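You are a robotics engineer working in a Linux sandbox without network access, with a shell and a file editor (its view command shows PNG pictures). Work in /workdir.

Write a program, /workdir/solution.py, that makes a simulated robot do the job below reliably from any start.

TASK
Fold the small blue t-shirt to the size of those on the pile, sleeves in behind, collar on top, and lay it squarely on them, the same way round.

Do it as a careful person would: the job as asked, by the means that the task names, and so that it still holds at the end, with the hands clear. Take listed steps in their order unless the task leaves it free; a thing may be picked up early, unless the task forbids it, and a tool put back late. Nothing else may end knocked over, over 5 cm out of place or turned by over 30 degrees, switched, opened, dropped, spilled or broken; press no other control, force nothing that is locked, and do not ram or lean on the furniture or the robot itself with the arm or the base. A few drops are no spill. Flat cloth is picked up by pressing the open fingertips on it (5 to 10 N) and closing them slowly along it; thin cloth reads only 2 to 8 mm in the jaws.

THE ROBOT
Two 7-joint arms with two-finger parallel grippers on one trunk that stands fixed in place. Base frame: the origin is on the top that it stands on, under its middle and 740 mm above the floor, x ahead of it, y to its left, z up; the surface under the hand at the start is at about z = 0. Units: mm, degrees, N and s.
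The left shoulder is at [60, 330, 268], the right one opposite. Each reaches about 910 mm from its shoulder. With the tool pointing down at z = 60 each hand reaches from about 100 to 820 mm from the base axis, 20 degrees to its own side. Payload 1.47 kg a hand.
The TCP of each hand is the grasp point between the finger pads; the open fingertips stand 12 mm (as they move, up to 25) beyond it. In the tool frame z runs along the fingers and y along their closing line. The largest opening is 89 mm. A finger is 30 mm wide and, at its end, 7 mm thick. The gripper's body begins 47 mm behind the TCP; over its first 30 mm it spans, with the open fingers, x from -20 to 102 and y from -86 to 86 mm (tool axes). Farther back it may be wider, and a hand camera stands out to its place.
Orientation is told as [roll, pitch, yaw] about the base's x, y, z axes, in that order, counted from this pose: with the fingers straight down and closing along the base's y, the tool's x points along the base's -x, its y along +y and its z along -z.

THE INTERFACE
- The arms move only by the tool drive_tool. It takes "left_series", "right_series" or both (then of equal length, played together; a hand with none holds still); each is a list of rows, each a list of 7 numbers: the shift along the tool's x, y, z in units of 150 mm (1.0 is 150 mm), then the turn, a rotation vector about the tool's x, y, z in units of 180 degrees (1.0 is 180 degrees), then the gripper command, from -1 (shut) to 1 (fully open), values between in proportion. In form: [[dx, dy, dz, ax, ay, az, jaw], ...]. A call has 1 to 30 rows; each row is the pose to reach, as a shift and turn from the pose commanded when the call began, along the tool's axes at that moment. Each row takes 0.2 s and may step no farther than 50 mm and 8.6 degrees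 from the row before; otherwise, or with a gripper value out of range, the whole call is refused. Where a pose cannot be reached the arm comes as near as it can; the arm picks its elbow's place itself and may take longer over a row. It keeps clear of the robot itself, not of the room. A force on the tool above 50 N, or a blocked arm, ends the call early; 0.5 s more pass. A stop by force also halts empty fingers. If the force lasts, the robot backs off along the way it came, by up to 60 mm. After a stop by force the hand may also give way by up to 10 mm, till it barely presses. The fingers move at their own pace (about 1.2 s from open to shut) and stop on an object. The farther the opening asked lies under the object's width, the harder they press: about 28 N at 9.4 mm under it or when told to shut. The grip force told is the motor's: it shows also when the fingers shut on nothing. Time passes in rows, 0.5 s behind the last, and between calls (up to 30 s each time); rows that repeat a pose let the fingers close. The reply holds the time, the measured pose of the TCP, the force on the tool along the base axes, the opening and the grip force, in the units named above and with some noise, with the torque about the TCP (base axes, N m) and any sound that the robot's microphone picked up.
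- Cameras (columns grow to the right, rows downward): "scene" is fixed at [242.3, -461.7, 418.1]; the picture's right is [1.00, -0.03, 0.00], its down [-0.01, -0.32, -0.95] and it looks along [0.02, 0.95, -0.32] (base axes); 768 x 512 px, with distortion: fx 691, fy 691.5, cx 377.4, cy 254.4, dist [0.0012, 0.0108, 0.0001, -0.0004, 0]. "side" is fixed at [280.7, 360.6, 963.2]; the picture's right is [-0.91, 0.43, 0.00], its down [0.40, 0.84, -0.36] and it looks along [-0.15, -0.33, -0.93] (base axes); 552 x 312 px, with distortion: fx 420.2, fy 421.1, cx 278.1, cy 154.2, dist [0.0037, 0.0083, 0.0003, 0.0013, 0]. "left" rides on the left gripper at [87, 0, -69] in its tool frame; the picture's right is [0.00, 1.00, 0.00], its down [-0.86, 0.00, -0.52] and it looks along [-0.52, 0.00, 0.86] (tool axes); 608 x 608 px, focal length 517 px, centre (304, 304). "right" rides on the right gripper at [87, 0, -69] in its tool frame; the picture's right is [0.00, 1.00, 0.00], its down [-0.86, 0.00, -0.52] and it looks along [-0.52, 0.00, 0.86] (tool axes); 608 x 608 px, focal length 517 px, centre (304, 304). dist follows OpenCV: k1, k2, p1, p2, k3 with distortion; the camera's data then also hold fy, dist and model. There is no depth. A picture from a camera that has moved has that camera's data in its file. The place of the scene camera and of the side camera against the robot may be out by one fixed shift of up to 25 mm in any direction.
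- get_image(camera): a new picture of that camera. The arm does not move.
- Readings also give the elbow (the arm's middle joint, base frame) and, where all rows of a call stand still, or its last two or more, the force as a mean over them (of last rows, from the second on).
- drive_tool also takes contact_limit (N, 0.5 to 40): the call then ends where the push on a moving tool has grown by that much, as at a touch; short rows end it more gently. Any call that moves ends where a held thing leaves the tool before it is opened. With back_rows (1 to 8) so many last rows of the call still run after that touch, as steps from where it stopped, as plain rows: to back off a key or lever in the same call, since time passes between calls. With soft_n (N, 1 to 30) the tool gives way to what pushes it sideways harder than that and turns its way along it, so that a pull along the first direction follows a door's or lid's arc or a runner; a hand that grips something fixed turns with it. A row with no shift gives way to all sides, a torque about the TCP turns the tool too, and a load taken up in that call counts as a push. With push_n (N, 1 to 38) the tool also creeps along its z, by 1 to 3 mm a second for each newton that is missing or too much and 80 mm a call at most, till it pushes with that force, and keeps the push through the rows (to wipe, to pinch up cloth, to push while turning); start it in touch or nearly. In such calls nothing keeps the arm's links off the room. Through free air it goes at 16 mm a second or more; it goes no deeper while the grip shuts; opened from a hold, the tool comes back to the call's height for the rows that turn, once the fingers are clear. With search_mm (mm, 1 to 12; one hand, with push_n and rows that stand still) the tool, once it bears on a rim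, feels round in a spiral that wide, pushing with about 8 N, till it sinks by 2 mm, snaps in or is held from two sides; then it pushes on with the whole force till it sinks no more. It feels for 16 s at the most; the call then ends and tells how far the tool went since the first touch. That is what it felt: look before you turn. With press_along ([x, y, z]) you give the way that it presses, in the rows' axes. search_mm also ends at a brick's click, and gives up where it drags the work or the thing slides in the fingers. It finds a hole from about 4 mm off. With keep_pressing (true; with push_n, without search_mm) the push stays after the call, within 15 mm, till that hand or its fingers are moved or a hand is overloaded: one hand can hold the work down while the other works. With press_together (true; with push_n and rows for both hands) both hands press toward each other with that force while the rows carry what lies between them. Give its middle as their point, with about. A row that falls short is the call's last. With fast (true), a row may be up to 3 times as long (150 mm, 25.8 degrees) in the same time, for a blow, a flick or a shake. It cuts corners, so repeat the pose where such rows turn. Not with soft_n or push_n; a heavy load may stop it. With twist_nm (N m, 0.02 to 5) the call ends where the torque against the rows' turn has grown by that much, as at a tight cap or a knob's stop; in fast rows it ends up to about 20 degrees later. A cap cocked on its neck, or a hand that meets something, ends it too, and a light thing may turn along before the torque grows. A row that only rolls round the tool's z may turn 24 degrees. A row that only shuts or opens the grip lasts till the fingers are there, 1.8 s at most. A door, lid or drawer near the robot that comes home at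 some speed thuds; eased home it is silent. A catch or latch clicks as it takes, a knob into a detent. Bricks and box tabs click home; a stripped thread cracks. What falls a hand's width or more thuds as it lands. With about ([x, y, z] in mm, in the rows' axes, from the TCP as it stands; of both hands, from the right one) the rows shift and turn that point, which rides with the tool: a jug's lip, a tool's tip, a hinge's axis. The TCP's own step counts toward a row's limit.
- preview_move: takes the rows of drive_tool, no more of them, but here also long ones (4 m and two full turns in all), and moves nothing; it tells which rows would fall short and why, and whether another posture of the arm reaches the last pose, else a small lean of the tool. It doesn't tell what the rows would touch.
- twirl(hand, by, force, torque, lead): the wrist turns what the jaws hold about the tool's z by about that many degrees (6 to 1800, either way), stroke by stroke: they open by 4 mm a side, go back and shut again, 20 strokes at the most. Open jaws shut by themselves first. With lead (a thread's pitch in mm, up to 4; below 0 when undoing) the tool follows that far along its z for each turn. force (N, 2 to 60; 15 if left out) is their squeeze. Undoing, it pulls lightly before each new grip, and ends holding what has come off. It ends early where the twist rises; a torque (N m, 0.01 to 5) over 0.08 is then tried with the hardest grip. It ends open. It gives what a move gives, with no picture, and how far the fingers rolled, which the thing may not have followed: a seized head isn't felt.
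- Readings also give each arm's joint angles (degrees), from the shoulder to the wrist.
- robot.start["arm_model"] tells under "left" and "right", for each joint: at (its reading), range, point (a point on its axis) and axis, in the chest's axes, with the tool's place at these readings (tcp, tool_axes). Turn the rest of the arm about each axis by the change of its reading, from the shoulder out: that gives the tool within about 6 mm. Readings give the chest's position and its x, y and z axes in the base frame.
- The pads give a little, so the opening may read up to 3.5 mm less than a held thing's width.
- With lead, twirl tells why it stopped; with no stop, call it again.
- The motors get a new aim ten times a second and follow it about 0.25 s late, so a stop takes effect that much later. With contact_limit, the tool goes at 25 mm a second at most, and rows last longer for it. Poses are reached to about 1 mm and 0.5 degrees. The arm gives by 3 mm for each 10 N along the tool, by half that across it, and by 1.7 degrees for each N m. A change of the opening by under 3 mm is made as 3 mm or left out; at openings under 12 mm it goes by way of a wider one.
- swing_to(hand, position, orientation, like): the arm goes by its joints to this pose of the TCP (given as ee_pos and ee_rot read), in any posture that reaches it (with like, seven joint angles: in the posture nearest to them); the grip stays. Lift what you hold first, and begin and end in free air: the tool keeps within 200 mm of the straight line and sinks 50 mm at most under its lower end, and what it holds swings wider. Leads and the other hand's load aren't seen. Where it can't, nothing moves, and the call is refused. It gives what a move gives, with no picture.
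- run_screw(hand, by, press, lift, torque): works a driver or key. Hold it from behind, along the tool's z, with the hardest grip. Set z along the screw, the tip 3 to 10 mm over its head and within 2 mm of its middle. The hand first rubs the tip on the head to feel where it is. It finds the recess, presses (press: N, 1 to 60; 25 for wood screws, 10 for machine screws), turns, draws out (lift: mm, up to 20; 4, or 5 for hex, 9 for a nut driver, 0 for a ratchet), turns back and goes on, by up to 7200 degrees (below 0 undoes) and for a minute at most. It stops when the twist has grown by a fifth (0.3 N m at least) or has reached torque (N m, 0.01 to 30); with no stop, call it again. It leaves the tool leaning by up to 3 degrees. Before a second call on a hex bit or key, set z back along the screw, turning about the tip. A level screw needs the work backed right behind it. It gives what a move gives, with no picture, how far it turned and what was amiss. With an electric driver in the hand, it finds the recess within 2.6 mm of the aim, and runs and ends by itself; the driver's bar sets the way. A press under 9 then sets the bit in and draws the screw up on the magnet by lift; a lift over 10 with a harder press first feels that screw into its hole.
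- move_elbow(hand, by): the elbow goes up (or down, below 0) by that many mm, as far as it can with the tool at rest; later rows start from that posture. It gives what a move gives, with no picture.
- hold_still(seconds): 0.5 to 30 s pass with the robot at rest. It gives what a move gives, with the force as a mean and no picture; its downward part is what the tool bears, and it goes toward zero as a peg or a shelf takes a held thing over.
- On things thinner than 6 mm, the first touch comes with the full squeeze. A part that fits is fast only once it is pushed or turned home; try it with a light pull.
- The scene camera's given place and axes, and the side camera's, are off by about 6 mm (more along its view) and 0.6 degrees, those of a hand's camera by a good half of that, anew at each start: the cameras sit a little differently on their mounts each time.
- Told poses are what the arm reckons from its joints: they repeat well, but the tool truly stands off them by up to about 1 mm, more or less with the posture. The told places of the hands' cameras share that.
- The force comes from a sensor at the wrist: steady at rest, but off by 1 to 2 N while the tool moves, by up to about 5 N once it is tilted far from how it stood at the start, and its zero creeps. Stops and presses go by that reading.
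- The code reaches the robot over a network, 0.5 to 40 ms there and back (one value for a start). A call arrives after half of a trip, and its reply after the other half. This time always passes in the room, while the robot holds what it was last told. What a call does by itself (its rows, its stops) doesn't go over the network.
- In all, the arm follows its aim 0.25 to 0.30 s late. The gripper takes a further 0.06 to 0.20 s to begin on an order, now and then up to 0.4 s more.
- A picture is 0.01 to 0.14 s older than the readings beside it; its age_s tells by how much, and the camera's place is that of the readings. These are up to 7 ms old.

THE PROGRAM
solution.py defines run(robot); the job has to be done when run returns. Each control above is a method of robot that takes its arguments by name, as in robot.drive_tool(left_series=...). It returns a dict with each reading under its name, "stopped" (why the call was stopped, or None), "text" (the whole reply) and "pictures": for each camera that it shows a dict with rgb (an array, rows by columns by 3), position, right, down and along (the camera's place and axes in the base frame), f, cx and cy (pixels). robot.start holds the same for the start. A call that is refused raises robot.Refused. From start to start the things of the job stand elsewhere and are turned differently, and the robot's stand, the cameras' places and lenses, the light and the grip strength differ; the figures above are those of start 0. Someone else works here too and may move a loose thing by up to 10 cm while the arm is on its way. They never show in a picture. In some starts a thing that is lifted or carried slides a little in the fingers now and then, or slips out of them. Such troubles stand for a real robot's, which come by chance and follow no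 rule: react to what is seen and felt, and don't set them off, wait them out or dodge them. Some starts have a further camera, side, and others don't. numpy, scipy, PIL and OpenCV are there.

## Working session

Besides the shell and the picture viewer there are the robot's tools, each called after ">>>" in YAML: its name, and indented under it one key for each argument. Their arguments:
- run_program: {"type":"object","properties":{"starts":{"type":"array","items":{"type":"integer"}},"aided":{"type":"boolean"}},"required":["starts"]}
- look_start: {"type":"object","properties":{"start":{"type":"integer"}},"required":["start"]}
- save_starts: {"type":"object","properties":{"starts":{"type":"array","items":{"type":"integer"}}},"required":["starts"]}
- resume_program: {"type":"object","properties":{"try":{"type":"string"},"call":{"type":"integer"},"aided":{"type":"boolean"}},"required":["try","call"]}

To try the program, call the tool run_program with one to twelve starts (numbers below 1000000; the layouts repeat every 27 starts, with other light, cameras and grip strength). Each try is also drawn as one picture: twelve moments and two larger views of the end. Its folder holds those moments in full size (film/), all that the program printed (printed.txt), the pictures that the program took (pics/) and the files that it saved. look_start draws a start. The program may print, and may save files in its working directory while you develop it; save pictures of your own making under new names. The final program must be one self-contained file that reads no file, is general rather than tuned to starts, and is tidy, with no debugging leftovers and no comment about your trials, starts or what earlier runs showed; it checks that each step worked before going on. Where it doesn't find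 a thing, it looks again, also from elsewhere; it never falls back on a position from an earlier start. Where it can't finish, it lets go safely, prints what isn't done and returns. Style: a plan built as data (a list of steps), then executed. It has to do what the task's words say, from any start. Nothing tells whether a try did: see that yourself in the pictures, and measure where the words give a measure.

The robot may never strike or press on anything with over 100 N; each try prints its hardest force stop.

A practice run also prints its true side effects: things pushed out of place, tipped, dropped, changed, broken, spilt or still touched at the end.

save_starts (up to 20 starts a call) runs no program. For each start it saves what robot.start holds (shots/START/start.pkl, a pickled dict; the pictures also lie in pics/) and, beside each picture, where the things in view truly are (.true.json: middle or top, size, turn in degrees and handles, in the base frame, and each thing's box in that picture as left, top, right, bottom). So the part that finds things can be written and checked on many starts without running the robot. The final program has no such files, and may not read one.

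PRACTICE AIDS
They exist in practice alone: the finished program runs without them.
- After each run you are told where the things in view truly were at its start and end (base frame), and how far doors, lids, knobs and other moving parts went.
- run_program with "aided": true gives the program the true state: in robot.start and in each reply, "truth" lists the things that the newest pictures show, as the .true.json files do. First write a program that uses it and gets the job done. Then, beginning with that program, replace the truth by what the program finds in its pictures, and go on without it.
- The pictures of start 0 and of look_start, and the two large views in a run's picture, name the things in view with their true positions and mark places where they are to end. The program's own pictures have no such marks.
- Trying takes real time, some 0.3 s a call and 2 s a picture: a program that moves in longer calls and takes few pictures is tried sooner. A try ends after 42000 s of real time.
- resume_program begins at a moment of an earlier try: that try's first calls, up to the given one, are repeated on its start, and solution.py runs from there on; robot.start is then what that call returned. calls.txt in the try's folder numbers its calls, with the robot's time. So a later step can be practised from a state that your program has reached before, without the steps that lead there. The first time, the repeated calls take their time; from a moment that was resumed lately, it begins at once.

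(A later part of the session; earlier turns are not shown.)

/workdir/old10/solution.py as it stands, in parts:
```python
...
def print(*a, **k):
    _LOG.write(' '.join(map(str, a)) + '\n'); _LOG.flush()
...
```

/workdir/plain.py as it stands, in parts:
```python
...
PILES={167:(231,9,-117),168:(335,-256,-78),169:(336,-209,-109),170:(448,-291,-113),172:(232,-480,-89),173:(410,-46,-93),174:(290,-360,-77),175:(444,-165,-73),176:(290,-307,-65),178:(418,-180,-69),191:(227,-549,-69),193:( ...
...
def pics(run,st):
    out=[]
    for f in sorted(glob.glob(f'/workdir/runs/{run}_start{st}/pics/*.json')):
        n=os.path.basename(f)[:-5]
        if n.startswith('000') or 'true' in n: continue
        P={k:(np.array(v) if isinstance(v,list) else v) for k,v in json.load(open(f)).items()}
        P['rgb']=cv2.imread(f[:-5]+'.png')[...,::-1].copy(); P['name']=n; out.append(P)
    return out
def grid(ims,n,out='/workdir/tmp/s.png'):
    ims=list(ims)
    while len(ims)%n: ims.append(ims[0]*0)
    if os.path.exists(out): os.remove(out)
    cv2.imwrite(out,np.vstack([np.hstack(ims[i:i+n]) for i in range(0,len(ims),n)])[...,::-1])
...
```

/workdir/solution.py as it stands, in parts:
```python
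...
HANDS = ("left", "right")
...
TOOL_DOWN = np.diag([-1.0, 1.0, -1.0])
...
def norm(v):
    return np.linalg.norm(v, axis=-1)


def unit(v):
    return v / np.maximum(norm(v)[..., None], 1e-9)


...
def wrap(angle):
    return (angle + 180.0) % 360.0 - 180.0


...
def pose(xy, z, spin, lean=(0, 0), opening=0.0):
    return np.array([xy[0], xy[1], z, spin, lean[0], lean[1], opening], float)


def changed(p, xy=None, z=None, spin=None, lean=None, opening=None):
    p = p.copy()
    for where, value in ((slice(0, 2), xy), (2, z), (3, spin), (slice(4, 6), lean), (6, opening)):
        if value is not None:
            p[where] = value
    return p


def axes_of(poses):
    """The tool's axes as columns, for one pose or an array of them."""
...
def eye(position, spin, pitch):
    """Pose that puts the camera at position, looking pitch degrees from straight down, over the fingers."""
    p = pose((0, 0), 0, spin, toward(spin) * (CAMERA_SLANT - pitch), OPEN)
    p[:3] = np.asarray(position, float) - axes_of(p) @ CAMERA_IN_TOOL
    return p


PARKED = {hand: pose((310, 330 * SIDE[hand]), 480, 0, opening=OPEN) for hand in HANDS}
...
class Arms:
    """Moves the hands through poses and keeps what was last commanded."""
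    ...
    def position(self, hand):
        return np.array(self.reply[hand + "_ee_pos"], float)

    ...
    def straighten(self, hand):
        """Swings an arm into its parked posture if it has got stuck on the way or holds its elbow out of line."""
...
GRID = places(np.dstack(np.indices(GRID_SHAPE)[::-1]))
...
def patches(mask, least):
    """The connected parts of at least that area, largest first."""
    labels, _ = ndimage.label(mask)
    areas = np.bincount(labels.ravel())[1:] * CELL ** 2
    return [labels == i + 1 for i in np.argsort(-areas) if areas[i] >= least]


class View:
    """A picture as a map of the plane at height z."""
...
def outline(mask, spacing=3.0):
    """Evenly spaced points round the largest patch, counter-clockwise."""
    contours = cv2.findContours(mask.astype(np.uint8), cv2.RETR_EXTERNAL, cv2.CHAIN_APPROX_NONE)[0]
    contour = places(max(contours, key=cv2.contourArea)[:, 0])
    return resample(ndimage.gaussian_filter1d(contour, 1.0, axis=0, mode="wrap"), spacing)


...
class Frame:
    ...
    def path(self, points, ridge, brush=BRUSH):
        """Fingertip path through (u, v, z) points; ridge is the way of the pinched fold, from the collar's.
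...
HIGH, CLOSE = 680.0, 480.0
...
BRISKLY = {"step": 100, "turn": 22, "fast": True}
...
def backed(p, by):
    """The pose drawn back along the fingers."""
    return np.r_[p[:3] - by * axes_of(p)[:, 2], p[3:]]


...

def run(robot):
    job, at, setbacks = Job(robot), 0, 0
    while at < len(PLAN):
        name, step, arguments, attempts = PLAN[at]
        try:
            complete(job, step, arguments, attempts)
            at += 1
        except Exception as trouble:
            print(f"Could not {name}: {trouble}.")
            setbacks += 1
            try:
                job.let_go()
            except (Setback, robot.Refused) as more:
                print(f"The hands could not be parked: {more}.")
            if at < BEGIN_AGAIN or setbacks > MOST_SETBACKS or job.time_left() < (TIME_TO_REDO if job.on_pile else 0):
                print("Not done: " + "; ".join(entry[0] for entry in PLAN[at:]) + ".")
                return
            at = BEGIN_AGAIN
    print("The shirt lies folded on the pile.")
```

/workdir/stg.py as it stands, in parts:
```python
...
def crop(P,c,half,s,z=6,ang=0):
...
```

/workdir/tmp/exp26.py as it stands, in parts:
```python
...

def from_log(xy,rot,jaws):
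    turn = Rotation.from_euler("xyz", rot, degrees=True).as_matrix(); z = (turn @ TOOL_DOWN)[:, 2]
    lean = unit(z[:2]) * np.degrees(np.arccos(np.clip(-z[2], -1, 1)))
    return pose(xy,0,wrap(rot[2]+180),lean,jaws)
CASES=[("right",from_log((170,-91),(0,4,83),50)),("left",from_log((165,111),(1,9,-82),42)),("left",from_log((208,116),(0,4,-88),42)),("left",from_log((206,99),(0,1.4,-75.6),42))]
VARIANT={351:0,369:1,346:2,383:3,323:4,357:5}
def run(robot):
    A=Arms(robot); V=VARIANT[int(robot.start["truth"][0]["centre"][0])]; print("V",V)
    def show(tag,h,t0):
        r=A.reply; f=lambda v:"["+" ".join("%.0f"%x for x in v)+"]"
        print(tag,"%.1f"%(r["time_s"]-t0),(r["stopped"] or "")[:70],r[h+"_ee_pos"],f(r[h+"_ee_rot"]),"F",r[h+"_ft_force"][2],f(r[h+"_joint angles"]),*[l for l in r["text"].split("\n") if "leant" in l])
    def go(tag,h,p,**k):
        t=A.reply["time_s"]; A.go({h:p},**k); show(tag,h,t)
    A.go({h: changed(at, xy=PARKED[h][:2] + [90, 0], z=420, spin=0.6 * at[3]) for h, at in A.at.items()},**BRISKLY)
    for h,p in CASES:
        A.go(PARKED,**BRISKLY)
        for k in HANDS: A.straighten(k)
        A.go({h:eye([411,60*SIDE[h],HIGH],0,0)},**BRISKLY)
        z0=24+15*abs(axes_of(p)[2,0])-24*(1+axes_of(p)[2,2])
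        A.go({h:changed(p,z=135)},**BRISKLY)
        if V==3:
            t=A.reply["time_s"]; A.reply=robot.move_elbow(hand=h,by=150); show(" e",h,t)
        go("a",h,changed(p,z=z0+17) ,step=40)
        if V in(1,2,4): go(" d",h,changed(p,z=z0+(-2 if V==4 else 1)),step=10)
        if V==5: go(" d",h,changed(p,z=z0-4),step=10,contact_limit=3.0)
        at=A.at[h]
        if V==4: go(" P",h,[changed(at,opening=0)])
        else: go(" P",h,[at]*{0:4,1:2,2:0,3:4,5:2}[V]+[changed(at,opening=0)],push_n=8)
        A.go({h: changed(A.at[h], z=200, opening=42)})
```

>>> run_program:
  starts: [2,4,10,17,25,19]
  aided: true

```text
start 2: the program ran to its end; ended at 49 s after 28 calls; force stops 0; side effects: none; picture: runs/026_start2/film.png
truly, at the start (base frame, mm): small blue t-shirt middle [351.0, -131.0, 26.0], its own corners (two of the hem, then the upper outer ends) [[367.0, -141.0, 1.0], [345.0, -78.0, 1.0], [330.0, -39.0, 5.0], [402.0, -215.0, 1.0]], the middle of its top edge [372.0, -18.0, 1.0], 23% lying open; folded blue t-shirt middle [228.0, -549.0, 52.0], turned -69.0 degrees; folded blue t-shirt middle [231.0, -545.0, 31.0], turned -68.0 degrees; folded blue t-shirt middle [229.0, -551.0, 10.0], turned -71.0 degrees
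truly, at the end (base frame, mm): small blue t-shirt middle [351.0, -131.0, 26.0], its own corners (two of the hem, then the upper outer ends) [[367.0, -141.0, 1.0], [345.0, -78.0, 1.0], [330.0, -39.0, 5.0], [402.0, -215.0, 1.0]], the middle of its top edge [372.0, -18.0, 1.0], 23% lying open; clothes basket middle [454.0, 310.0, 25.0], turned -90.0 degrees
V 0
a 2.5  [169.6, -91.2, 41.8] [-0 4 83] F 0.2 [5 -32 72 164 48 42 130]
 P 2.4  [169.4, -92.4, 29.9] [-0 4 83] F 0.3 [2 -29 76 164 48 38 130]
a 1.7  [165.0, 111.1, 43.1] [1 9 -82] F 0.0 [4 -36 73 164 45 48 132]
 P 2.2  [164.9, 113.1, 29.5] [1 9 -82] F 0.0 [2 -32 77 165 45 44 133]
a 1.5  [208.2, 115.6, 42.0] [0 4 -88] F -0.2 [-1 -30 69 165 44 40 118]
 P 2.4  [208.1, 116.4, 28.0] [-0 4 -88] F -0.1 [-5 -26 74 166 44 35 118]
a 1.5  [205.5, 100.8, 41.2] [0 2 -76] F -0.1 [-4 -32 73 164 51 40 127]
 P 2.4  [205.5, 100.0, 27.4] [0 2 -76] F 0.0 [-6 -25 76 164 48 33 129]

start 4: the program ran to its end; ended at 54 s after 32 calls; force stops 0; side effects: none; picture: runs/026_start4/film.png
truly, at the start (base frame, mm): small blue t-shirt middle [369.0, -155.0, 26.0], its own corners (two of the hem, then the upper outer ends) [[387.0, -161.0, 1.0], [351.0, -105.0, 1.0], [328.0, -69.0, 5.0], [438.0, -226.0, 1.0]], the middle of its top edge [364.0, -40.0, 1.0], 24% lying open; folded blue t-shirt middle [276.0, -517.0, 52.0], turned -105.0 degrees; folded blue t-shirt middle [282.0, -518.0, 31.0], turned -104.0 degrees
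truly, at the end (base frame, mm): small blue t-shirt middle [369.0, -155.0, 26.0], its own corners (two of the hem, then the upper outer ends) [[387.0, -161.0, 1.0], [351.0, -105.0, 1.0], [328.0, -69.0, 5.0], [438.0, -226.0, 1.0]], the middle of its top edge [364.0, -40.0, 1.0], 24% lying open; clothes basket middle [454.0, 310.0, 25.0], turned -90.0 degrees
V 1
a 2.6  [169.9, -90.7, 42.2] [0 4 83] F 0.0 [4 -33 73 164 48 43 129]
 d 1.2  [170.1, -91.3, 25.8] [0 4 83] F 0.2 [2 -24 74 165 43 34 133]
 P 1.8 stopped in row 3 (right hand): the held thing left the tool; the comma [171.1, -90.9, 25.7] [-0 4 83] F -0.1 [2 -24 74 165 43 34 133]
a 1.8  [165.7, 112.0, 42.9] [1 9 -82] F -0.3 [4 -37 74 164 45 49 132]
 d 1.2  [166.0, 112.6, 26.9] [1 9 -82] F -0.2 [2 -29 76 165 41 41 136]
 P 1.8  [166.1, 112.6, 26.4] [1 9 -82] F 3.6 [2 -28 76 165 41 40 136]
a 1.5  [208.6, 114.7, 41.4] [0 4 -88] F 0.3 [-1 -30 69 165 44 39 119]
 d 0.9  [208.9, 114.4, 25.6] [0 4 -88] F -0.3 [-6 -25 75 166 44 33 119]
 P 1.7 stopped in row 3 (left hand): the held thing left the tool; the comman [208.5, 114.0, 25.5] [-0 4 -88] F -0.3 [-6 -24 74 166 42 33 120]
a 2.4  [205.8, 101.9, 40.6] [0 2 -76] F -0.2 [-4 -32 73 164 51 40 126]
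 d 1.3  [205.6, 101.9, 24.9] [0 2 -76] F 0.0 [-6 -22 75 165 45 31 131]
 P 2.3  [205.5, 101.4, 24.5] [-0 2 -76] F 6.3 [-5 -21 74 165 44 30 132]

start 10: the program ran to its end; ended at 55 s after 33 calls; force stops 0; side effects: none; picture: runs/026_start10/film.png
truly, at the start (base frame, mm): small blue t-shirt middle [346.0, -134.0, 26.0], its own corners (two of the hem, then the upper outer ends) [[360.0, -147.0, 1.0], [351.0, -81.0, 1.0], [346.0, -39.0, 5.0], [378.0, -227.0, 1.0]], the middle of its top edge [391.0, -28.0, 1.0], 24% lying open; folded blue t-shirt middle [232.0, -480.0, 52.0], turned -89.0 degrees; folded blue t-shirt middle [240.0, -474.0, 31.0], turned -88.0 degrees; clothes basket middle [454.0, 310.0, 25.0], turned -90.0 degrees
truly, at the end (base frame, mm): small blue t-shirt middle [346.0, -134.0, 26.0], its own corners (two of the hem, then the upper outer ends) [[360.0, -147.0, 1.0], [351.0, -81.0, 1.0], [346.0, -39.0, 5.0], [378.0, -227.0, 1.0]], the middle of its top edge [391.0, -28.0, 1.0], 24% lying open; clothes basket middle [454.0, 310.0, 25.0], turned -90.0 degrees
V 2
a 1.8  [169.8, -90.9, 41.5] [0 4 83] F 0.2 [2 -36 75 164 52 45 127]
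 d 1.2  [170.3, -91.0, 25.6] [-0 4 83] F 0.3 [1 -25 76 165 45 35 132]
 P 1.6  [170.6, -91.1, 25.2] [0 4 83] F 7.9 [1 -25 76 165 45 34 132]
a 2.4  [163.1, 110.9, 43.6] [1 9 -82] F 0.2 [3 -41 76 164 50 52 129]
 d 1.3  [163.1, 110.4, 28.4] [1 9 -82] F 0.3 [2 -31 77 165 44 42 134]
 P 1.3  [163.1, 110.7, 28.1] [1 9 -82] F 0.3 [2 -31 77 165 44 42 134]
a 1.6  [210.1, 116.2, 41.0] [0 4 -88] F 0.3 [-2 -30 70 165 44 39 118]
 d 1.7  [210.9, 117.0, 25.4] [0 4 -88] F 0.4 [-6 -24 74 166 42 32 120]
 P 1.8  [210.6, 117.0, 25.4] [0 4 -88] F 13.8 [-6 -24 74 166 42 32 120]
a 2.4  [205.3, 98.9, 42.0] [0 1 -76] F 0.1 [-2 -30 72 164 49 39 128]
 d 1.3  [205.5, 98.9, 25.5] [0 2 -76] F 0.2 [-4 -20 73 165 42 30 133]
 P 1.4  [205.4, 98.9, 25.6] [0 2 -76] F 0.2 [-4 -20 73 165 42 30 133]

start 17: the program ran to its end; ended at 57 s after 34 calls; force stops 0; side effects: none; picture: runs/026_start17/film.png
truly, at the start (base frame, mm): small blue t-shirt middle [383.0, -79.0, 26.0], its own corners (two of the hem, then the upper outer ends) [[398.0, -91.0, 1.0], [381.0, -26.0, 1.0], [369.0, 14.0, 5.0], [427.0, -168.0, 1.0]], the middle of its top edge [413.0, 31.0, 1.0], 24% lying open; folded blue t-shirt middle [412.0, -370.0, 52.0], turned -85.0 degrees; folded blue t-shirt middle [419.0, -361.0, 31.0], turned -84.0 degrees; folded blue t-shirt middle [414.0, -369.0, 10.0], turned -87.0 degrees; clothes basket middle [454.0, 410.0, 25.0], turned -90.0 degrees
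truly, at the end (base frame, mm): small blue t-shirt middle [383.0, -79.0, 26.0], its own corners (two of the hem, then the upper outer ends) [[398.0, -91.0, 1.0], [381.0, -26.0, 1.0], [369.0, 14.0, 5.0], [427.0, -168.0, 1.0]], the middle of its top edge [413.0, 31.0, 1.0], 24% lying open; clothes basket middle [454.0, 410.0, 25.0], turned -90.0 degrees; folded blue t-shirt middle [412.0, -370.0, 52.0], turned -85.0 degrees
V 3
 e 1.5  [169.7, -90.1, 135.7] [0 4 83] F 0.0 [42 -35 25 161 16 56 150]
a 2.0  [170.4, -90.5, 42.3] [0 4 83] F 0.0 [37 -16 33 167 15 31 153]
 P 2.4  [169.4, -91.5, 27.6] [0 4 83] F 0.3 [36 -12 34 167 13 27 155]
 e 1.7  [165.1, 110.6, 135.3] [1 9 -82] F 0.2 [56 -33 12 161 3 60 161]
a 1.9  [165.0, 111.8, 42.4] [1 9 -82] F 0.0 [53 -15 15 167 1 36 164]
 P 2.2  [165.3, 113.8, 28.4] [1 9 -82] F 0.1 [52 -12 16 168 0 32 165]
 e 1.4  [208.1, 116.7, 134.4] [-0 4 -88] F 0.0 [34 -36 24 162 14 56 137]
a 1.1  [208.0, 116.0, 41.9] [-0 4 -88] F -0.1 [30 -17 31 168 13 31 140]
 P 2.4  [208.0, 117.0, 26.5] [-0 4 -88] F 0.0 [28 -12 32 168 11 26 142]
 e 1.4  [205.6, 98.2, 135.8] [0 1 -75] F -0.2 [32 -35 27 161 18 54 148]
a 1.2  [205.9, 97.6, 42.6] [-0 1 -75] F 0.0 [28 -15 35 167 18 28 150]
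 P 2.3  [205.0, 97.8, 27.7] [-0 1 -75] F 0.1 [26 -11 36 167 16 24 152]

start 25: the program ran to its end; ended at 53 s after 33 calls; force stops 2, the hardest at 50 N; side effects: none; picture: runs/026_start25/film.png
truly, at the start (base frame, mm): small blue t-shirt middle [323.0, -122.0, 26.0], its own corners (two of the hem, then the upper outer ends) [[340.0, -130.0, 1.0], [308.0, -71.0, 1.0], [288.0, -34.0, 5.0], [386.0, -198.0, 1.0]], the middle of its top edge [327.0, -8.0, 1.0], 24% lying open; folded blue t-shirt middle [349.0, -503.0, 52.0], turned -67.0 degrees; folded blue t-shirt middle [352.0, -500.0, 31.0], turned -65.0 degrees; folded blue t-shirt middle [350.0, -506.0, 10.0], turned -68.0 degrees; clothes basket middle [454.0, 310.0, 25.0], turned -90.0 degrees; washing powder box middle [699.0, 320.0, 65.0], turned -85.0 degrees
truly, at the end (base frame, mm): small blue t-shirt middle [323.0, -122.0, 26.0], its own corners (two of the hem, then the upper outer ends) [[340.0, -130.0, 1.0], [308.0, -71.0, 1.0], [288.0, -34.0, 5.0], [386.0, -198.0, 1.0]], the middle of its top edge [327.0, -8.0, 1.0], 24% lying open; clothes basket middle [454.0, 310.0, 25.0], turned -90.0 degrees
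V 4
a 1.8  [170.0, -90.6, 42.0] [0 4 83] F -0.1 [2 -36 75 163 51 45 127]
 d 1.3  [170.8, -90.3, 23.6] [0 4 83] F 5.5 [3 -21 73 165 39 32 136]
 P 1.7 stopped in row 1 (right hand): the force on the tool passed its limit  [169.9, -90.2, 25.5] [0 4 83] F 0.2 [4 -22 72 165 40 32 135]
a 2.6  [165.9, 111.1, 42.5] [1 9 -82] F -0.1 [2 -41 76 164 50 52 129]
 d 1.3  [166.4, 110.7, 25.9] [1 9 -82] F 8.4 [3 -26 74 165 39 39 137]
 P 1.1 stopped in row 1 (left hand): the force on the tool passed its limit a [165.2, 109.6, 26.8] [0 9 -82] F 2.1 [3 -26 74 165 39 39 137]
a 1.4  [207.1, 114.5, 42.8] [-0 4 -88] F 0.2 [-1 -30 69 165 44 40 118]
 d 1.0  [207.4, 115.1, 25.1] [-0 4 -88] F 4.8 [-5 -24 74 166 42 33 120]
 P 1.8  [207.9, 114.5, 25.4] [-0 4 -88] F 5.4 [-5 -24 74 166 42 33 120]
a 2.3  [205.7, 99.4, 41.8] [-0 1 -76] F 0.0 [-2 -30 71 164 48 39 128]
 d 1.2  [206.2, 99.7, 24.2] [-0 1 -76] F 6.8 [-4 -20 73 165 42 29 133]
 P 1.6  [206.5, 98.8, 24.5] [-0 1 -76] F 8.6 [-4 -20 72 165 42 29 133]

start 19: the program ran to its end; ended at 54 s after 32 calls; force stops 0; side effects: none; picture: runs/026_start19/film.png
truly, at the start (base frame, mm): small blue t-shirt middle [357.0, 3.0, 26.0], its own corners (two of the hem, then the upper outer ends) [[374.0, -6.0, 1.0], [347.0, 55.0, 1.0], [329.0, 94.0, 5.0], [415.0, -77.0, 1.0]], the middle of its top edge [370.0, 117.0, 1.0], 24% lying open; folded blue t-shirt middle [278.0, -275.0, 52.0], turned -89.0 degrees; folded blue t-shirt middle [286.0, -269.0, 31.0], turned -88.0 degrees; folded blue t-shirt middle [279.0, -277.0, 10.0], turned -90.0 degrees; clothes basket middle [404.0, 460.0, 25.0], turned -90.0 degrees
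truly, at the end (base frame, mm): small blue t-shirt middle [357.0, 3.0, 26.0], its own corners (two of the hem, then the upper outer ends) [[374.0, -6.0, 1.0], [347.0, 55.0, 1.0], [329.0, 94.0, 5.0], [415.0, -77.0, 1.0]], the middle of its top edge [370.0, 117.0, 1.0], 24% lying open; folded blue t-shirt middle [278.0, -275.0, 52.0], turned -89.0 degrees; folded blue t-shirt middle [286.0, -269.0, 31.0], turned -88.0 degrees; folded blue t-shirt middle [279.0, -277.0, 10.0], turned -90.0 degrees
V 5
a 1.5  [169.7, -91.2, 42.0] [0 4 83] F 0.1 [3 -35 74 164 50 44 128]
 d 2.0 stopped in row 3 (right hand): the force on the tool changed by as muc [170.9, -91.7, 23.8] [0 4 83] F 2.2 [2 -23 75 165 43 33 133]
 P 1.9 stopped in row 3 (right hand): the held thing left the tool; the comma [170.3, -90.3, 25.7] [0 4 83] F 0.2 [3 -24 74 165 44 33 133]
a 1.4  [164.1, 110.8, 43.7] [1 9 -82] F -0.1 [4 -37 73 164 46 49 132]
 d 1.9 stopped in row 3 (left hand): the force on the tool changed by as much [164.2, 110.6, 26.2] [1 9 -82] F 2.3 [3 -28 75 165 41 40 136]
 P 2.2  [164.6, 110.9, 26.3] [1 9 -82] F 9.7 [3 -28 75 165 41 40 136]
a 1.5  [207.3, 115.9, 43.2] [-0 4 -88] F -0.1 [-1 -30 68 165 44 40 118]
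 d 1.9 stopped in row 3 (left hand): the force on the tool changed by as much [207.5, 116.0, 24.9] [-0 4 -88] F 1.2 [-2 -21 69 166 38 31 123]
 P 2.0  [207.2, 115.8, 25.2] [-0 4 -88] F 5.9 [-2 -21 69 166 38 31 123]
a 2.3  [204.4, 98.9, 42.0] [-0 1 -76] F 0.0 [-2 -30 71 164 49 39 128]
 d 1.9 stopped in row 3 (left hand): the force on the tool changed by as much [205.1, 98.8, 24.3] [-0 1 -76] F 1.9 [-5 -20 74 165 43 30 133]
 P 2.0  [205.7, 98.3, 24.6] [-0 1 -76] F 4.5 [-5 -20 74 165 43 29 132]
```

```bash
cd /workdir && cp solution.py tmp/exp26.py; cp old13/solution.py solution.py; for s in 2 4 10 17 25 19; do cat runs/026_start$s/printed.txt; done
```

```text
V 0
a 2.5  [169.6, -91.2, 41.8] [-0 4 83] F 0.2 [5 -32 72 164 48 42 130]
 P 2.4  [169.4, -92.4, 29.9] [-0 4 83] F 0.3 [2 -29 76 164 48 38 130]
a 1.7  [165.0, 111.1, 43.1] [1 9 -82] F 0.0 [4 -36 73 164 45 48 132]
 P 2.2  [164.9, 113.1, 29.5] [1 9 -82] F 0.0 [2 -32 77 165 45 44 133]
a 1.5  [208.2, 115.6, 42.0] [0 4 -88] F -0.2 [-1 -30 69 165 44 40 118]
 P 2.4  [208.1, 116.4, 28.0] [-0 4 -88] F -0.1 [-5 -26 74 166 44 35 118]
a 1.5  [205.5, 100.8, 41.2] [0 2 -76] F -0.1 [-4 -32 73 164 51 40 127]
 P 2.4  [205.5, 100.0, 27.4] [0 2 -76] F 0.0 [-6 -25 76 164 48 33 129]
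V 1
a 2.6  [169.9, -90.7, 42.2] [0 4 83] F 0.0 [4 -33 73 164 48 43 129]
 d 1.2  [170.1, -91.3, 25.8] [0 4 83] F 0.2 [2 -24 74 165 43 34 133]
 P 1.8 stopped in row 3 (right hand): the held thing left the tool; the comma [171.1, -90.9, 25.7] [-0 4 83] F -0.1 [2 -24 74 165 43 34 133]
a 1.8  [165.7, 112.0, 42.9] [1 9 -82] F -0.3 [4 -37 74 164 45 49 132]
 d 1.2  [166.0, 112.6, 26.9] [1 9 -82] F -0.2 [2 -29 76 165 41 41 136]
 P 1.8  [166.1, 112.6, 26.4] [1 9 -82] F 3.6 [2 -28 76 165 41 40 136]
a 1.5  [208.6, 114.7, 41.4] [0 4 -88] F 0.3 [-1 -30 69 165 44 39 119]
 d 0.9  [208.9, 114.4, 25.6] [0 4 -88] F -0.3 [-6 -25 75 166 44 33 119]
 P 1.7 stopped in row 3 (left hand): the held thing left the tool; the comman [208.5, 114.0, 25.5] [-0 4 -88] F -0.3 [-6 -24 74 166 42 33 120]
a 2.4  [205.8, 101.9, 40.6] [0 2 -76] F -0.2 [-4 -32 73 164 51 40 126]
 d 1.3  [205.6, 101.9, 24.9] [0 2 -76] F 0.0 [-6 -22 75 165 45 31 131]
 P 2.3  [205.5, 101.4, 24.5] [-0 2 -76] F 6.3 [-5 -21 74 165 44 30 132]
V 2
a 1.8  [169.8, -90.9, 41.5] [0 4 83] F 0.2 [2 -36 75 164 52 45 127]
 d 1.2  [170.3, -91.0, 25.6] [-0 4 83] F 0.3 [1 -25 76 165 45 35 132]
 P 1.6  [170.6, -91.1, 25.2] [0 4 83] F 7.9 [1 -25 76 165 45 34 132]
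a 2.4  [163.1, 110.9, 43.6] [1 9 -82] F 0.2 [3 -41 76 164 50 52 129]
 d 1.3  [163.1, 110.4, 28.4] [1 9 -82] F 0.3 [2 -31 77 165 44 42 134]
 P 1.3  [163.1, 110.7, 28.1] [1 9 -82] F 0.3 [2 -31 77 165 44 42 134]
a 1.6  [210.1, 116.2, 41.0] [0 4 -88] F 0.3 [-2 -30 70 165 44 39 118]
 d 1.7  [210.9, 117.0, 25.4] [0 4 -88] F 0.4 [-6 -24 74 166 42 32 120]
 P 1.8  [210.6, 117.0, 25.4] [0 4 -88] F 13.8 [-6 -24 74 166 42 32 120]
a 2.4  [205.3, 98.9, 42.0] [0 1 -76] F 0.1 [-2 -30 72 164 49 39 128]
 d 1.3  [205.5, 98.9, 25.5] [0 2 -76] F 0.2 [-4 -20 73 165 42 30 133]
 P 1.4  [205.4, 98.9, 25.6] [0 2 -76] F 0.2 [-4 -20 73 165 42 30 133]
V 3
 e 1.5  [169.7, -90.1, 135.7] [0 4 83] F 0.0 [42 -35 25 161 16 56 150]
a 2.0  [170.4, -90.5, 42.3] [0 4 83] F 0.0 [37 -16 33 167 15 31 153]
 P 2.4  [169.4, -91.5, 27.6] [0 4 83] F 0.3 [36 -12 34 167 13 27 155]
 e 1.7  [165.1, 110.6, 135.3] [1 9 -82] F 0.2 [56 -33 12 161 3 60 161]
a 1.9  [165.0, 111.8, 42.4] [1 9 -82] F 0.0 [53 -15 15 167 1 36 164]
 P 2.2  [165.3, 113.8, 28.4] [1 9 -82] F 0.1 [52 -12 16 168 0 32 165]
 e 1.4  [208.1, 116.7, 134.4] [-0 4 -88] F 0.0 [34 -36 24 162 14 56 137]
a 1.1  [208.0, 116.0, 41.9] [-0 4 -88] F -0.1 [30 -17 31 168 13 31 140]
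 P 2.4  [208.0, 117.0, 26.5] [-0 4 -88] F 0.0 [28 -12 32 168 11 26 142]
 e 1.4  [205.6, 98.2, 135.8] [0 1 -75] F -0.2 [32 -35 27 161 18 54 148]
a 1.2  [205.9, 97.6, 42.6] [-0 1 -75] F 0.0 [28 -15 35 167 18 28 150]
 P 2.3  [205.0, 97.8, 27.7] [-0 1 -75] F 0.1 [26 -11 36 167 16 24 152]
V 4
a 1.8  [170.0, -90.6, 42.0] [0 4 83] F -0.1 [2 -36 75 163 51 45 127]
 d 1.3  [170.8, -90.3, 23.6] [0 4 83] F 5.5 [3 -21 73 165 39 32 136]
 P 1.7 stopped in row 1 (right hand): the force on the tool passed its limit  [169.9, -90.2, 25.5] [0 4 83] F 0.2 [4 -22 72 165 40 32 135]
a 2.6  [165.9, 111.1, 42.5] [1 9 -82] F -0.1 [2 -41 76 164 50 52 129]
 d 1.3  [166.4, 110.7, 25.9] [1 9 -82] F 8.4 [3 -26 74 165 39 39 137]
 P 1.1 stopped in row 1 (left hand): the force on the tool passed its limit a [165.2, 109.6, 26.8] [0 9 -82] F 2.1 [3 -26 74 165 39 39 137]
a 1.4  [207.1, 114.5, 42.8] [-0 4 -88] F 0.2 [-1 -30 69 165 44 40 118]
 d 1.0  [207.4, 115.1, 25.1] [-0 4 -88] F 4.8 [-5 -24 74 166 42 33 120]
 P 1.8  [207.9, 114.5, 25.4] [-0 4 -88] F 5.4 [-5 -24 74 166 42 33 120]
a 2.3  [205.7, 99.4, 41.8] [-0 1 -76] F 0.0 [-2 -30 71 164 48 39 128]
 d 1.2  [206.2, 99.7, 24.2] [-0 1 -76] F 6.8 [-4 -20 73 165 42 29 133]
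 P 1.6  [206.5, 98.8, 24.5] [-0 1 -76] F 8.6 [-4 -20 72 165 42 29 133]
V 5
a 1.5  [169.7, -91.2, 42.0] [0 4 83] F 0.1 [3 -35 74 164 50 44 128]
 d 2.0 stopped in row 3 (right hand): the force on the tool changed by as muc [170.9, -91.7, 23.8] [0 4 83] F 2.2 [2 -23 75 165 43 33 133]
 P 1.9 stopped in row 3 (right hand): the held thing left the tool; the comma [170.3, -90.3, 25.7] [0 4 83] F 0.2 [3 -24 74 165 44 33 133]
a 1.4  [164.1, 110.8, 43.7] [1 9 -82] F -0.1 [4 -37 73 164 46 49 132]
 d 1.9 stopped in row 3 (left hand): the force on the tool changed by as much [164.2, 110.6, 26.2] [1 9 -82] F 2.3 [3 -28 75 165 41 40 136]
 P 2.2  [164.6, 110.9, 26.3] [1 9 -82] F 9.7 [3 -28 75 165 41 40 136]
a 1.5  [207.3, 115.9, 43.2] [-0 4 -88] F -0.1 [-1 -30 68 165 44 40 118]
 d 1.9 stopped in row 3 (left hand): the force on the tool changed by as much [207.5, 116.0, 24.9] [-0 4 -88] F 1.2 [-2 -21 69 166 38 31 123]
 P 2.0  [207.2, 115.8, 25.2] [-0 4 -88] F 5.9 [-2 -21 69 166 38 31 123]
a 2.3  [204.4, 98.9, 42.0] [-0 1 -76] F 0.0 [-2 -30 71 164 49 39 128]
 d 1.9 stopped in row 3 (left hand): the force on the tool changed by as much [205.1, 98.8, 24.3] [-0 1 -76] F 1.9 [-5 -20 74 165 43 30 133]
 P 2.0  [205.7, 98.3, 24.6] [-0 1 -76] F 4.5 [-5 -20 74 165 43 29 132]
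```

```bash
cd /workdir && grep -E "^#9[012] " runs/016_start0/log.txt | cut -c1-200; python3 - <<'EOF'
src=open('old13/solution.py').read().split("def run(robot):")[0]
src+='''
def from_log(xy,rot,jaws):
    turn = Rotation.from_euler("xyz", rot, degrees=True).as_matrix(); z = (turn @ TOOL_DOWN)[:, 2]
    lean = unit(z[:2]) * np.degrees(np.arccos(np.clip(-z[2], -1, 1)))
    return pose(xy,0,wrap(rot[2]+180),lean,jaws)
CASES=[(from_log((185,22),(0,-6,-99),50),from_log((170,-91),(0,4,83),50)),(from_log((165,111),(1,9,-82),42),from_log((201,6),(0,-13,110),42)),
 (from_log((208,116),(0,4,-88),42),from_log((210,-12),(0,-3,92),42)),(from_log((206,99),(0,1.4,-75.6),42),from_log((234,-9),(0,-6.7,107.3),42))]
VARIANT={351:0,369:1,346:0,383:1,323:0,357:1}
def run(robot):
    A=Arms(robot); V=VARIANT[int(robot.start["truth"][0]["centre"][0])]; print("V",V)
    def show(tag,t0,P):
        r=A.reply; f=lambda v:"["+" ".join("%.0f"%x for x in v)+"]"
        d=max(norm(A.position(h)[:2]-P[h][:2]) for h in HANDS)
        print(tag,"%.1f"%(r["time_s"]-t0),(r["stopped"] or "")[15:70],"d%.0f"%d,*[f(r[h+"_ee_pos"])+f(r[h+"_ee_rot"][:2])+f(r[h+"_joint angles"][1:]) for h in HANDS],*[l for l in r["text"].split("\\n") if "leant" in l])
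        return d
    def go(tag,p,P,**k):
        t=A.reply["time_s"]; A.go(p,**k); return show(tag,t,P)
    A.go({h: changed(at, xy=PARKED[h][:2] + [90, 0], z=420, spin=0.6 * at[3]) for h, at in A.at.items()},**BRISKLY)
    for case in CASES:
        P=dict(zip(HANDS,case))
        A.go(PARKED,**BRISKLY)
        for k in HANDS: A.straighten(k)
        A.go({"left":eye([411,60,HIGH],0,0)},**BRISKLY)
        z0={h:24+15*abs(axes_of(p)[2,0])-24*(1+axes_of(p)[2,2]) for h,p in P.items()}
        A.go({h:changed(p,z=135) for h,p in P.items()},**BRISKLY)
        if V==1:
            for h in HANDS: A.reply=robot.move_elbow(hand=h,by=150)
        go("a",{h:changed(backed(changed(p,z=z0[h]),17)) for h,p in P.items()},P,step=40)
        for i in range(2):
            if go(" p",{h:[A.at[h]]*2 for h in HANDS},P,push_n=8)>8: break
        else: go(" c",{h:[changed(A.at[h],opening=0)] for h in HANDS},P,push_n=8)
        A.go({h: changed(P[h], z=200, opening=42) for h in HANDS})
'''
open('solution.py','w').write(src)
EOF
python3 -m py_compile solution.py
```

```text
#90 [3315s t=191.7] travel n=6 l:[178 202 135.8] [0 18 -87] F[0.2, 3.0, 2.2] o41.6 g0.0 r:[182 90 135.4] [-0 -20 93] F[0.1, -3.4, -2.0] o41.6 g0.0
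#91 [3341s t=194.3] pinch n=3 l:[178 202 42.3] [0 17 -87] F[0.6, 4.4, 1.5] o57.5 g0.0 r:[181 92 42.3] [-0 -20 93] F[-0.4, -4.7, -1.2] o57.5 g0.0
#92 [3463s t=197.8] pinch n=5 l:[191 179 28.5] [2 10 -88] F[-0.1, 0.3, 1.8] o1.6 g27.7 r:[187 88 33.1] [0 -25 92] F[0.3, -1.2, -0.4] o0.0 g22.3
```

>>> run_program:
  starts: [2,4,10,17]
  aided: true

```text
start 2: the program ran to its end; ended at 56 s after 36 calls; force stops 0; side effects: none; picture: runs/027_start2/film.png
truly, at the start (base frame, mm): small blue t-shirt middle [351.0, -131.0, 26.0], its own corners (two of the hem, then the upper outer ends) [[367.0, -141.0, 1.0], [345.0, -78.0, 1.0], [330.0, -39.0, 5.0], [402.0, -215.0, 1.0]], the middle of its top edge [372.0, -18.0, 1.0], 23% lying open; folded blue t-shirt middle [228.0, -549.0, 52.0], turned -69.0 degrees; folded blue t-shirt middle [231.0, -545.0, 31.0], turned -68.0 degrees; folded blue t-shirt middle [229.0, -551.0, 10.0], turned -71.0 degrees
truly, at the end (base frame, mm): small blue t-shirt middle [351.0, -131.0, 26.0], its own corners (two of the hem, then the upper outer ends) [[367.0, -141.0, 1.0], [345.0, -78.0, 1.0], [330.0, -39.0, 5.0], [402.0, -215.0, 1.0]], the middle of its top edge [372.0, -18.0, 1.0], 23% lying open; clothes basket middle [454.0, 310.0, 25.0], turned -90.0 degrees
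V 0
a 1.9  d1 [186 23 43][0 -6][-50 88 155 76 55 95] [170 -90 42][0 4][-34 74 163 50 44 128]
 p 1.0  d1 [185 22 37][0 -6][-50 89 155 77 54 94] [170 -90 36][0 4][-33 76 164 51 42 128]
 p 0.9  d0 [185 22 32][0 -6][-49 91 154 78 53 94] [170 -91 30][0 4][-32 78 164 51 40 127]
 c 1.6  d1 [185 21 30][0 -6][-49 92 154 78 53 93] [170 -91 30][0 4][-32 78 164 51 40 127]
a 2.0  d6 [165 110 42][1 9][-44 78 163 52 54 127] [199 1 43][0 -13][-41 90 152 79 50 76]
 p 1.0  d4 [165 110 37][1 9][-43 80 163 53 52 127] [199 2 38][0 -13][-41 92 152 80 50 76]
 p 0.9  d6 [167 105 34][1 8][-42 81 163 54 51 126] [198 3 33][0 -13][-41 94 151 81 49 75]
 c 1.6  d8 [167 103 32][1 8][-41 82 162 54 50 126] [198 3 29][0 -13][-41 95 151 82 49 74]
a 1.5  d3 [206 114 42][-0 4][-30 69 165 44 40 118] [209 -13 41][0 -3][-48 92 149 70 54 103]
 p 1.0  d3 [206 114 36][-0 4][-28 71 165 44 38 118] [210 -12 36][0 -3][-48 93 149 71 53 103]
 p 0.9  d2 [206 115 30][-0 4][-26 72 166 44 36 118] [209 -12 30][0 -3][-48 95 149 72 52 102]
 c 1.6  d2 [206 115 28][-0 4][-26 73 166 44 34 118] [210 -12 27][0 -3][-48 96 149 73 52 102]
a 2.3  d2 [205 98 42][-0 1][-30 71 164 48 39 129] [234 -11 43][0 -6][-15 96 152 44 28 99]
 p 1.0  d1 [206 99 36][-0 1][-28 73 164 48 37 129] [234 -10 37][0 -7][-15 101 152 46 28 98]
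 p 0.9  d1 [206 98 30][-0 1][-26 75 164 48 34 129] [234 -10 32][0 -7][-16 105 151 48 27 96]
 c 1.6  d1 [205 98 29][-0 2][-26 76 164 48 34 129] [234 -9 28][-0 -6][-17 108 151 49 27 95]

start 4: the program ran to its end; ended at 71 s after 47 calls; force stops 0; side effects: none; picture: runs/027_start4/film.png
truly, at the start (base frame, mm): small blue t-shirt middle [369.0, -155.0, 26.0], its own corners (two of the hem, then the upper outer ends) [[387.0, -161.0, 1.0], [351.0, -105.0, 1.0], [328.0, -69.0, 5.0], [438.0, -226.0, 1.0]], the middle of its top edge [364.0, -40.0, 1.0], 24% lying open; folded blue t-shirt middle [276.0, -517.0, 52.0], turned -105.0 degrees; folded blue t-shirt middle [282.0, -518.0, 31.0], turned -104.0 degrees
truly, at the end (base frame, mm): small blue t-shirt middle [369.0, -155.0, 26.0], its own corners (two of the hem, then the upper outer ends) [[387.0, -161.0, 1.0], [351.0, -105.0, 1.0], [328.0, -69.0, 5.0], [438.0, -226.0, 1.0]], the middle of its top edge [364.0, -40.0, 1.0], 24% lying open; clothes basket middle [454.0, 310.0, 25.0], turned -90.0 degrees
V 1
a 1.6  d2 [186 24 43][-0 -6][-7 43 161 22 20 130] [170 -90 42][0 4][-33 74 163 48 43 129]
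 p 1.0  d2 [186 24 36][-0 -6][-5 43 161 20 18 132] [170 -90 36][0 4][-32 76 164 49 41 129]
 p 0.9  d1 [186 23 30][-0 -6][-3 44 161 17 17 134] [170 -91 30][0 4][-30 78 164 49 39 129]
 c 1.6  d0 [185 22 27][-0 -6][-2 44 161 16 16 135] [170 -91 28][0 4][-30 78 164 50 39 129]
a 1.2  d4 [165 108 43][1 9][-15 20 166 3 37 163] [203 2 43][0 -13][-1 37 157 34 17 105]
 p 0.9  d3 [164 109 37][1 9][-14 20 167 3 35 163] [201 3 38][0 -13][1 37 157 33 15 106]
 p 1.0  d1 [164 111 30][1 9][-12 21 167 2 33 164] [201 5 32][0 -13][2 37 157 32 14 106]
 c 1.5  d1 [164 110 27][1 9][-12 21 168 2 32 164] [201 5 30][0 -13][3 37 157 32 13 106]
a 1.2  d3 [209 113 43][0 4][-14 4 168 -2 30 151] [210 -12 43][-0 -3][-2 52 156 6 23 147]
 p 0.9  d2 [208 114 36][0 4][-13 4 168 -2 28 151] [211 -12 37][-0 -3][1 52 156 2 22 150]
 p 1.0  d2 [208 114 29][0 4][-11 4 168 -3 26 151] [210 -11 31][-0 -3][3 51 156 -2 20 154]
 c 1.6  d2 [208 114 26][0 4][-10 4 168 -3 25 151] [210 -11 27][-0 -3][4 50 156 -5 20 155]
a 1.9  d2 [206 99 41][-0 1][-13 5 167 2 27 161] [232 -9 44][0 -7][0 32 155 15 21 120]
 p 1.0  d2 [206 98 35][-0 1][-11 5 168 2 25 161] [232 -9 38][-0 -7][2 32 155 12 20 122]
 p 0.9  d2 [206 99 28][-0 1][-10 5 168 2 23 161] [232 -8 31][-0 -7][3 32 155 10 18 124]
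 c 1.4  d2 [206 99 28][-0 1][-10 5 168 2 23 161] [232 -8 30][-0 -7][4 32 155 10 18 124]

start 10: the program ran to its end; ended at 57 s after 37 calls; force stops 0; side effects: none; picture: runs/027_start10/film.png
truly, at the start (base frame, mm): small blue t-shirt middle [346.0, -134.0, 26.0], its own corners (two of the hem, then the upper outer ends) [[360.0, -147.0, 1.0], [351.0, -81.0, 1.0], [346.0, -39.0, 5.0], [378.0, -227.0, 1.0]], the middle of its top edge [391.0, -28.0, 1.0], 24% lying open; folded blue t-shirt middle [232.0, -480.0, 52.0], turned -89.0 degrees; folded blue t-shirt middle [240.0, -474.0, 31.0], turned -88.0 degrees; clothes basket middle [454.0, 310.0, 25.0], turned -90.0 degrees
truly, at the end (base frame, mm): small blue t-shirt middle [346.0, -134.0, 26.0], its own corners (two of the hem, then the upper outer ends) [[360.0, -147.0, 1.0], [351.0, -81.0, 1.0], [346.0, -39.0, 5.0], [378.0, -227.0, 1.0]], the middle of its top edge [391.0, -28.0, 1.0], 24% lying open; clothes basket middle [454.0, 310.0, 25.0], turned -90.0 degrees
V 0
a 2.8  d3 [184 25 42][-0 -6][-36 87 156 67 43 99] [170 -90 42][-0 4][-33 73 164 48 42 129]
 p 1.0  d2 [184 24 37][-0 -6][-36 89 156 68 42 99] [170 -90 36][-0 4][-31 75 164 49 41 129]
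 p 1.0  d2 [184 24 32][-0 -6][-35 91 156 70 41 98] [170 -90 31][-0 4][-30 77 164 49 39 129]
 c 1.6  d2 [184 24 30][-0 -6][-35 91 156 70 40 98] [170 -90 29][-0 4][-29 77 164 49 38 129]
a 2.2  d4 [164 108 43][1 9][-34 72 164 42 47 135] [204 4 44][-0 -13][-40 91 151 78 49 77]
 p 1.0  d3 [164 109 38][1 9][-33 74 164 43 45 135] [203 5 38][-0 -13][-40 93 151 80 48 76]
 p 1.0  d2 [165 109 32][1 9][-31 76 164 43 43 135] [203 6 33][-0 -13][-40 94 151 81 48 76]
 c 1.6  d2 [164 110 29][1 9][-31 77 164 43 42 135] [203 6 30][-0 -13][-40 96 151 81 48 75]
a 1.5  d1 [207 116 42][-0 4][-30 69 165 44 40 118] [210 -13 41][0 -3][-48 92 150 70 54 103]
 p 1.0  d1 [208 115 37][0 4][-29 71 165 44 38 118] [210 -12 36][0 -3][-48 93 149 71 53 102]
 p 1.0  d1 [208 116 31][0 4][-27 72 166 44 36 118] [209 -11 31][0 -3][-48 95 149 72 52 102]
 c 1.6  d1 [208 116 29][0 4][-26 73 166 44 35 118] [209 -11 27][0 -3][-48 96 149 73 52 102]
a 1.5  d3 [206 99 42][-0 1][-30 71 164 48 38 129] [234 -12 43][0 -7][-15 96 152 44 28 99]
 p 1.0  d2 [207 99 36][0 1][-28 73 164 49 36 129] [235 -11 38][0 -7][-15 100 152 45 27 98]
 p 1.0  d1 [207 99 30][0 1][-26 76 164 49 34 129] [235 -10 32][0 -7][-16 105 151 47 27 96]
 c 1.8  d1 [206 99 29][0 1][-26 76 164 49 34 129] [235 -10 26][0 -7][-16 109 151 50 26 95]

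start 17: the program ran to its end; ended at 74 s after 49 calls; force stops 0; side effects: none; picture: runs/027_start17/film.png
truly, at the start (base frame, mm): small blue t-shirt middle [383.0, -79.0, 26.0], its own corners (two of the hem, then the upper outer ends) [[398.0, -91.0, 1.0], [381.0, -26.0, 1.0], [369.0, 14.0, 5.0], [427.0, -168.0, 1.0]], the middle of its top edge [413.0, 31.0, 1.0], 24% lying open; folded blue t-shirt middle [412.0, -370.0, 52.0], turned -85.0 degrees; folded blue t-shirt middle [419.0, -361.0, 31.0], turned -84.0 degrees; folded blue t-shirt middle [414.0, -369.0, 10.0], turned -87.0 degrees; clothes basket middle [454.0, 410.0, 25.0], turned -90.0 degrees
truly, at the end (base frame, mm): small blue t-shirt middle [383.0, -79.0, 26.0], its own corners (two of the hem, then the upper outer ends) [[398.0, -91.0, 1.0], [381.0, -26.0, 1.0], [369.0, 14.0, 5.0], [427.0, -168.0, 1.0]], the middle of its top edge [413.0, 31.0, 1.0], 24% lying open; folded blue t-shirt middle [412.0, -370.0, 52.0], turned -85.0 degrees; folded blue t-shirt middle [419.0, -361.0, 31.0], turned -84.0 degrees; clothes basket middle [454.0, 410.0, 25.0], turned -90.0 degrees; folded blue t-shirt middle [414.0, -369.0, 10.0], turned -87.0 degrees
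V 1
a 1.2  d3 [186 24 41][-0 -6][-5 13 162 13 19 137] [170 -90 42][0 4][-28 68 164 42 39 134]
 p 0.9  d1 [186 23 36][-0 -6][-4 13 161 13 17 137] [169 -90 36][0 4][-26 70 165 42 37 134]
 p 1.0  d0 [185 22 29][0 -6][-2 13 161 13 16 137] [170 -91 31][0 4][-24 72 165 42 35 134]
 c 1.6  d0 [185 22 27][-0 -6][-1 13 161 13 15 137] [170 -91 30][0 4][-24 72 165 42 35 134]
a 1.9  d4 [166 107 43][1 9][-15 24 166 5 36 162] [203 2 44][0 -13][-1 37 157 35 17 105]
 p 1.0  d3 [166 108 36][1 9][-14 24 167 4 34 162] [203 4 38][0 -13][1 37 157 34 15 105]
 p 1.0  d2 [166 109 30][1 9][-12 25 167 4 32 163] [202 5 32][0 -13][2 37 157 33 14 106]
 c 1.4  d2 [166 110 29][1 9][-12 25 167 3 32 163] [202 5 32][0 -13][2 37 157 33 14 106]
a 1.2  d2 [208 114 42][-0 4][-16 31 167 12 31 141] [211 -12 42][0 -3][-1 52 155 6 23 147]
 p 1.0  d3 [208 113 36][0 4][-14 32 168 12 29 142] [212 -11 37][0 -3][1 51 155 2 21 150]
 p 0.9  d2 [208 114 29][0 4][-12 33 168 10 27 142] [212 -12 30][0 -3][3 51 156 -1 20 152]
 c 1.4  d2 [208 114 28][0 4][-12 33 168 10 26 142] [212 -11 29][0 -3][3 50 155 -3 20 153]
a 1.2  d2 [204 100 41][-0 2][-14 31 167 15 28 152] [234 -11 43][0 -7][0 32 154 13 21 121]
 p 0.9  d1 [205 99 35][-0 2][-13 32 167 15 26 152] [234 -10 36][0 -7][2 32 154 11 20 123]
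 p 1.0  d1 [205 99 28][-0 2][-11 32 167 13 24 153] [234 -9 30][0 -7][4 32 154 9 18 124]
 c 1.6  d1 [205 99 25][-0 2][-10 33 167 13 23 154] [234 -9 28][0 -7][4 31 154 9 18 124]
```

```bash
cd /workdir && cp solution.py tmp/exp27.py; cp old13/solution.py solution.py
```

```text
(no output)
```

```bash
cd /workdir && cat > tmp/chain.py <<'EOF'
import sys; sys.path.insert(0,'/workdir')
import solution as S
from plain import *
run=sys.argv[1]; ims=[]
def own(P,z,s=0.9,half=(250,135)):
    v=S.View(P,z); f=[p for p in S.patches(v.cloth,9000)]; p=min(f,key=lambda p:norm(S.GRID[p].mean(0)-P['position'][:2]))
    c,(a,b),ang=cv2.minAreaRect(S.outline(p).astype(np.float32)); ang=ang if a>b else ang+90; ang=wrap(2*ang)/2
    return np.array(c),ang
for a in sys.argv[2:]:
    st,names=a.split(':'); st=int(st); ps={P['name'][:3]:P for P in pics(run,st)}
    for i,n in enumerate(names.split(',')):
        P=ps[n]; z=(5,5,12,12,80)[i]; c,ang=own(P,z)
        if i==3: ang+=180
        if i==4: ang=PILES[st][2]+90
        im=crop(P,c,(230,170 if i==0 else 125),0.85,z,ang); cv2.putText(im,f'{st} {n}',(4,14),0,0.5,(255,0,0),1); ims.append(im)
rows=[np.hstack(ims[i:i+5]) for i in range(0,len(ims),5)]
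grid(rows,2 if len(rows)>3 else 1)
EOF
for s in 169 170 173 175 168 191; do echo $s $(ls runs/024_start$s/pics | grep png | grep -v ^000 | sed 's/_left.png/l/;s/_right.png/r/' | tr '\n' ' '); done
```

```text
169 002l 003r 005l 009r 012r 015l 036l 056l 072l 087l 102l 116l 132l 135l 150r 153r 172r 189r 192l 212l 231l 249l 268l 285l 299l 312l 325l 338l 352l 365l 380l 383l 397r 401r 419r
170 002l 003r 005l 009r 012r 015l 037l 058l 080l 083r 098l 112l 127l 143l 146l 161l 164r 178l 181r 198r
173 002l 003r 005l 009r 012r 015l 037l 057l 073l 088l 102l 115l 129l 144l 147l 161l 165r 180l 183r 201r 217r 220l 239l 259l 277l 294l 312l 331l 349l 368l 392l 407l 420l 434l 446l 458l 472l 475l 489l 493r 509r
175 002l 003r 005l 009r 012r 015l 037l 059l 075l 088l 102l 118l 133l 136l 152l 155r 173r 189r 192l 211l 229l 247l 261l 274l 287l 301l 313l 327l 330l 345l 348r 365r
168 002l 003r 005l 009r 012r 015l 037l 060l 075l 091l 106l 122l 125l 140l 143r 162r
191 002l 003r 006l 009r 012r 015r 019r 041r 063r 079r 093r 109r 113r 128r 131r 150r
```

```bash
cd /workdir && python3 tmp/chain.py 024 169:072,116,135,150,172 169:312,365,383,397,419 170:098,127,146,178,198 173:073,115,147,180,201 173:407,458,475,489,509 175:261,301,330,345,365 168:060,106,125,140,162 191:063,093,113,128,150
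```

```text
(no output)
```

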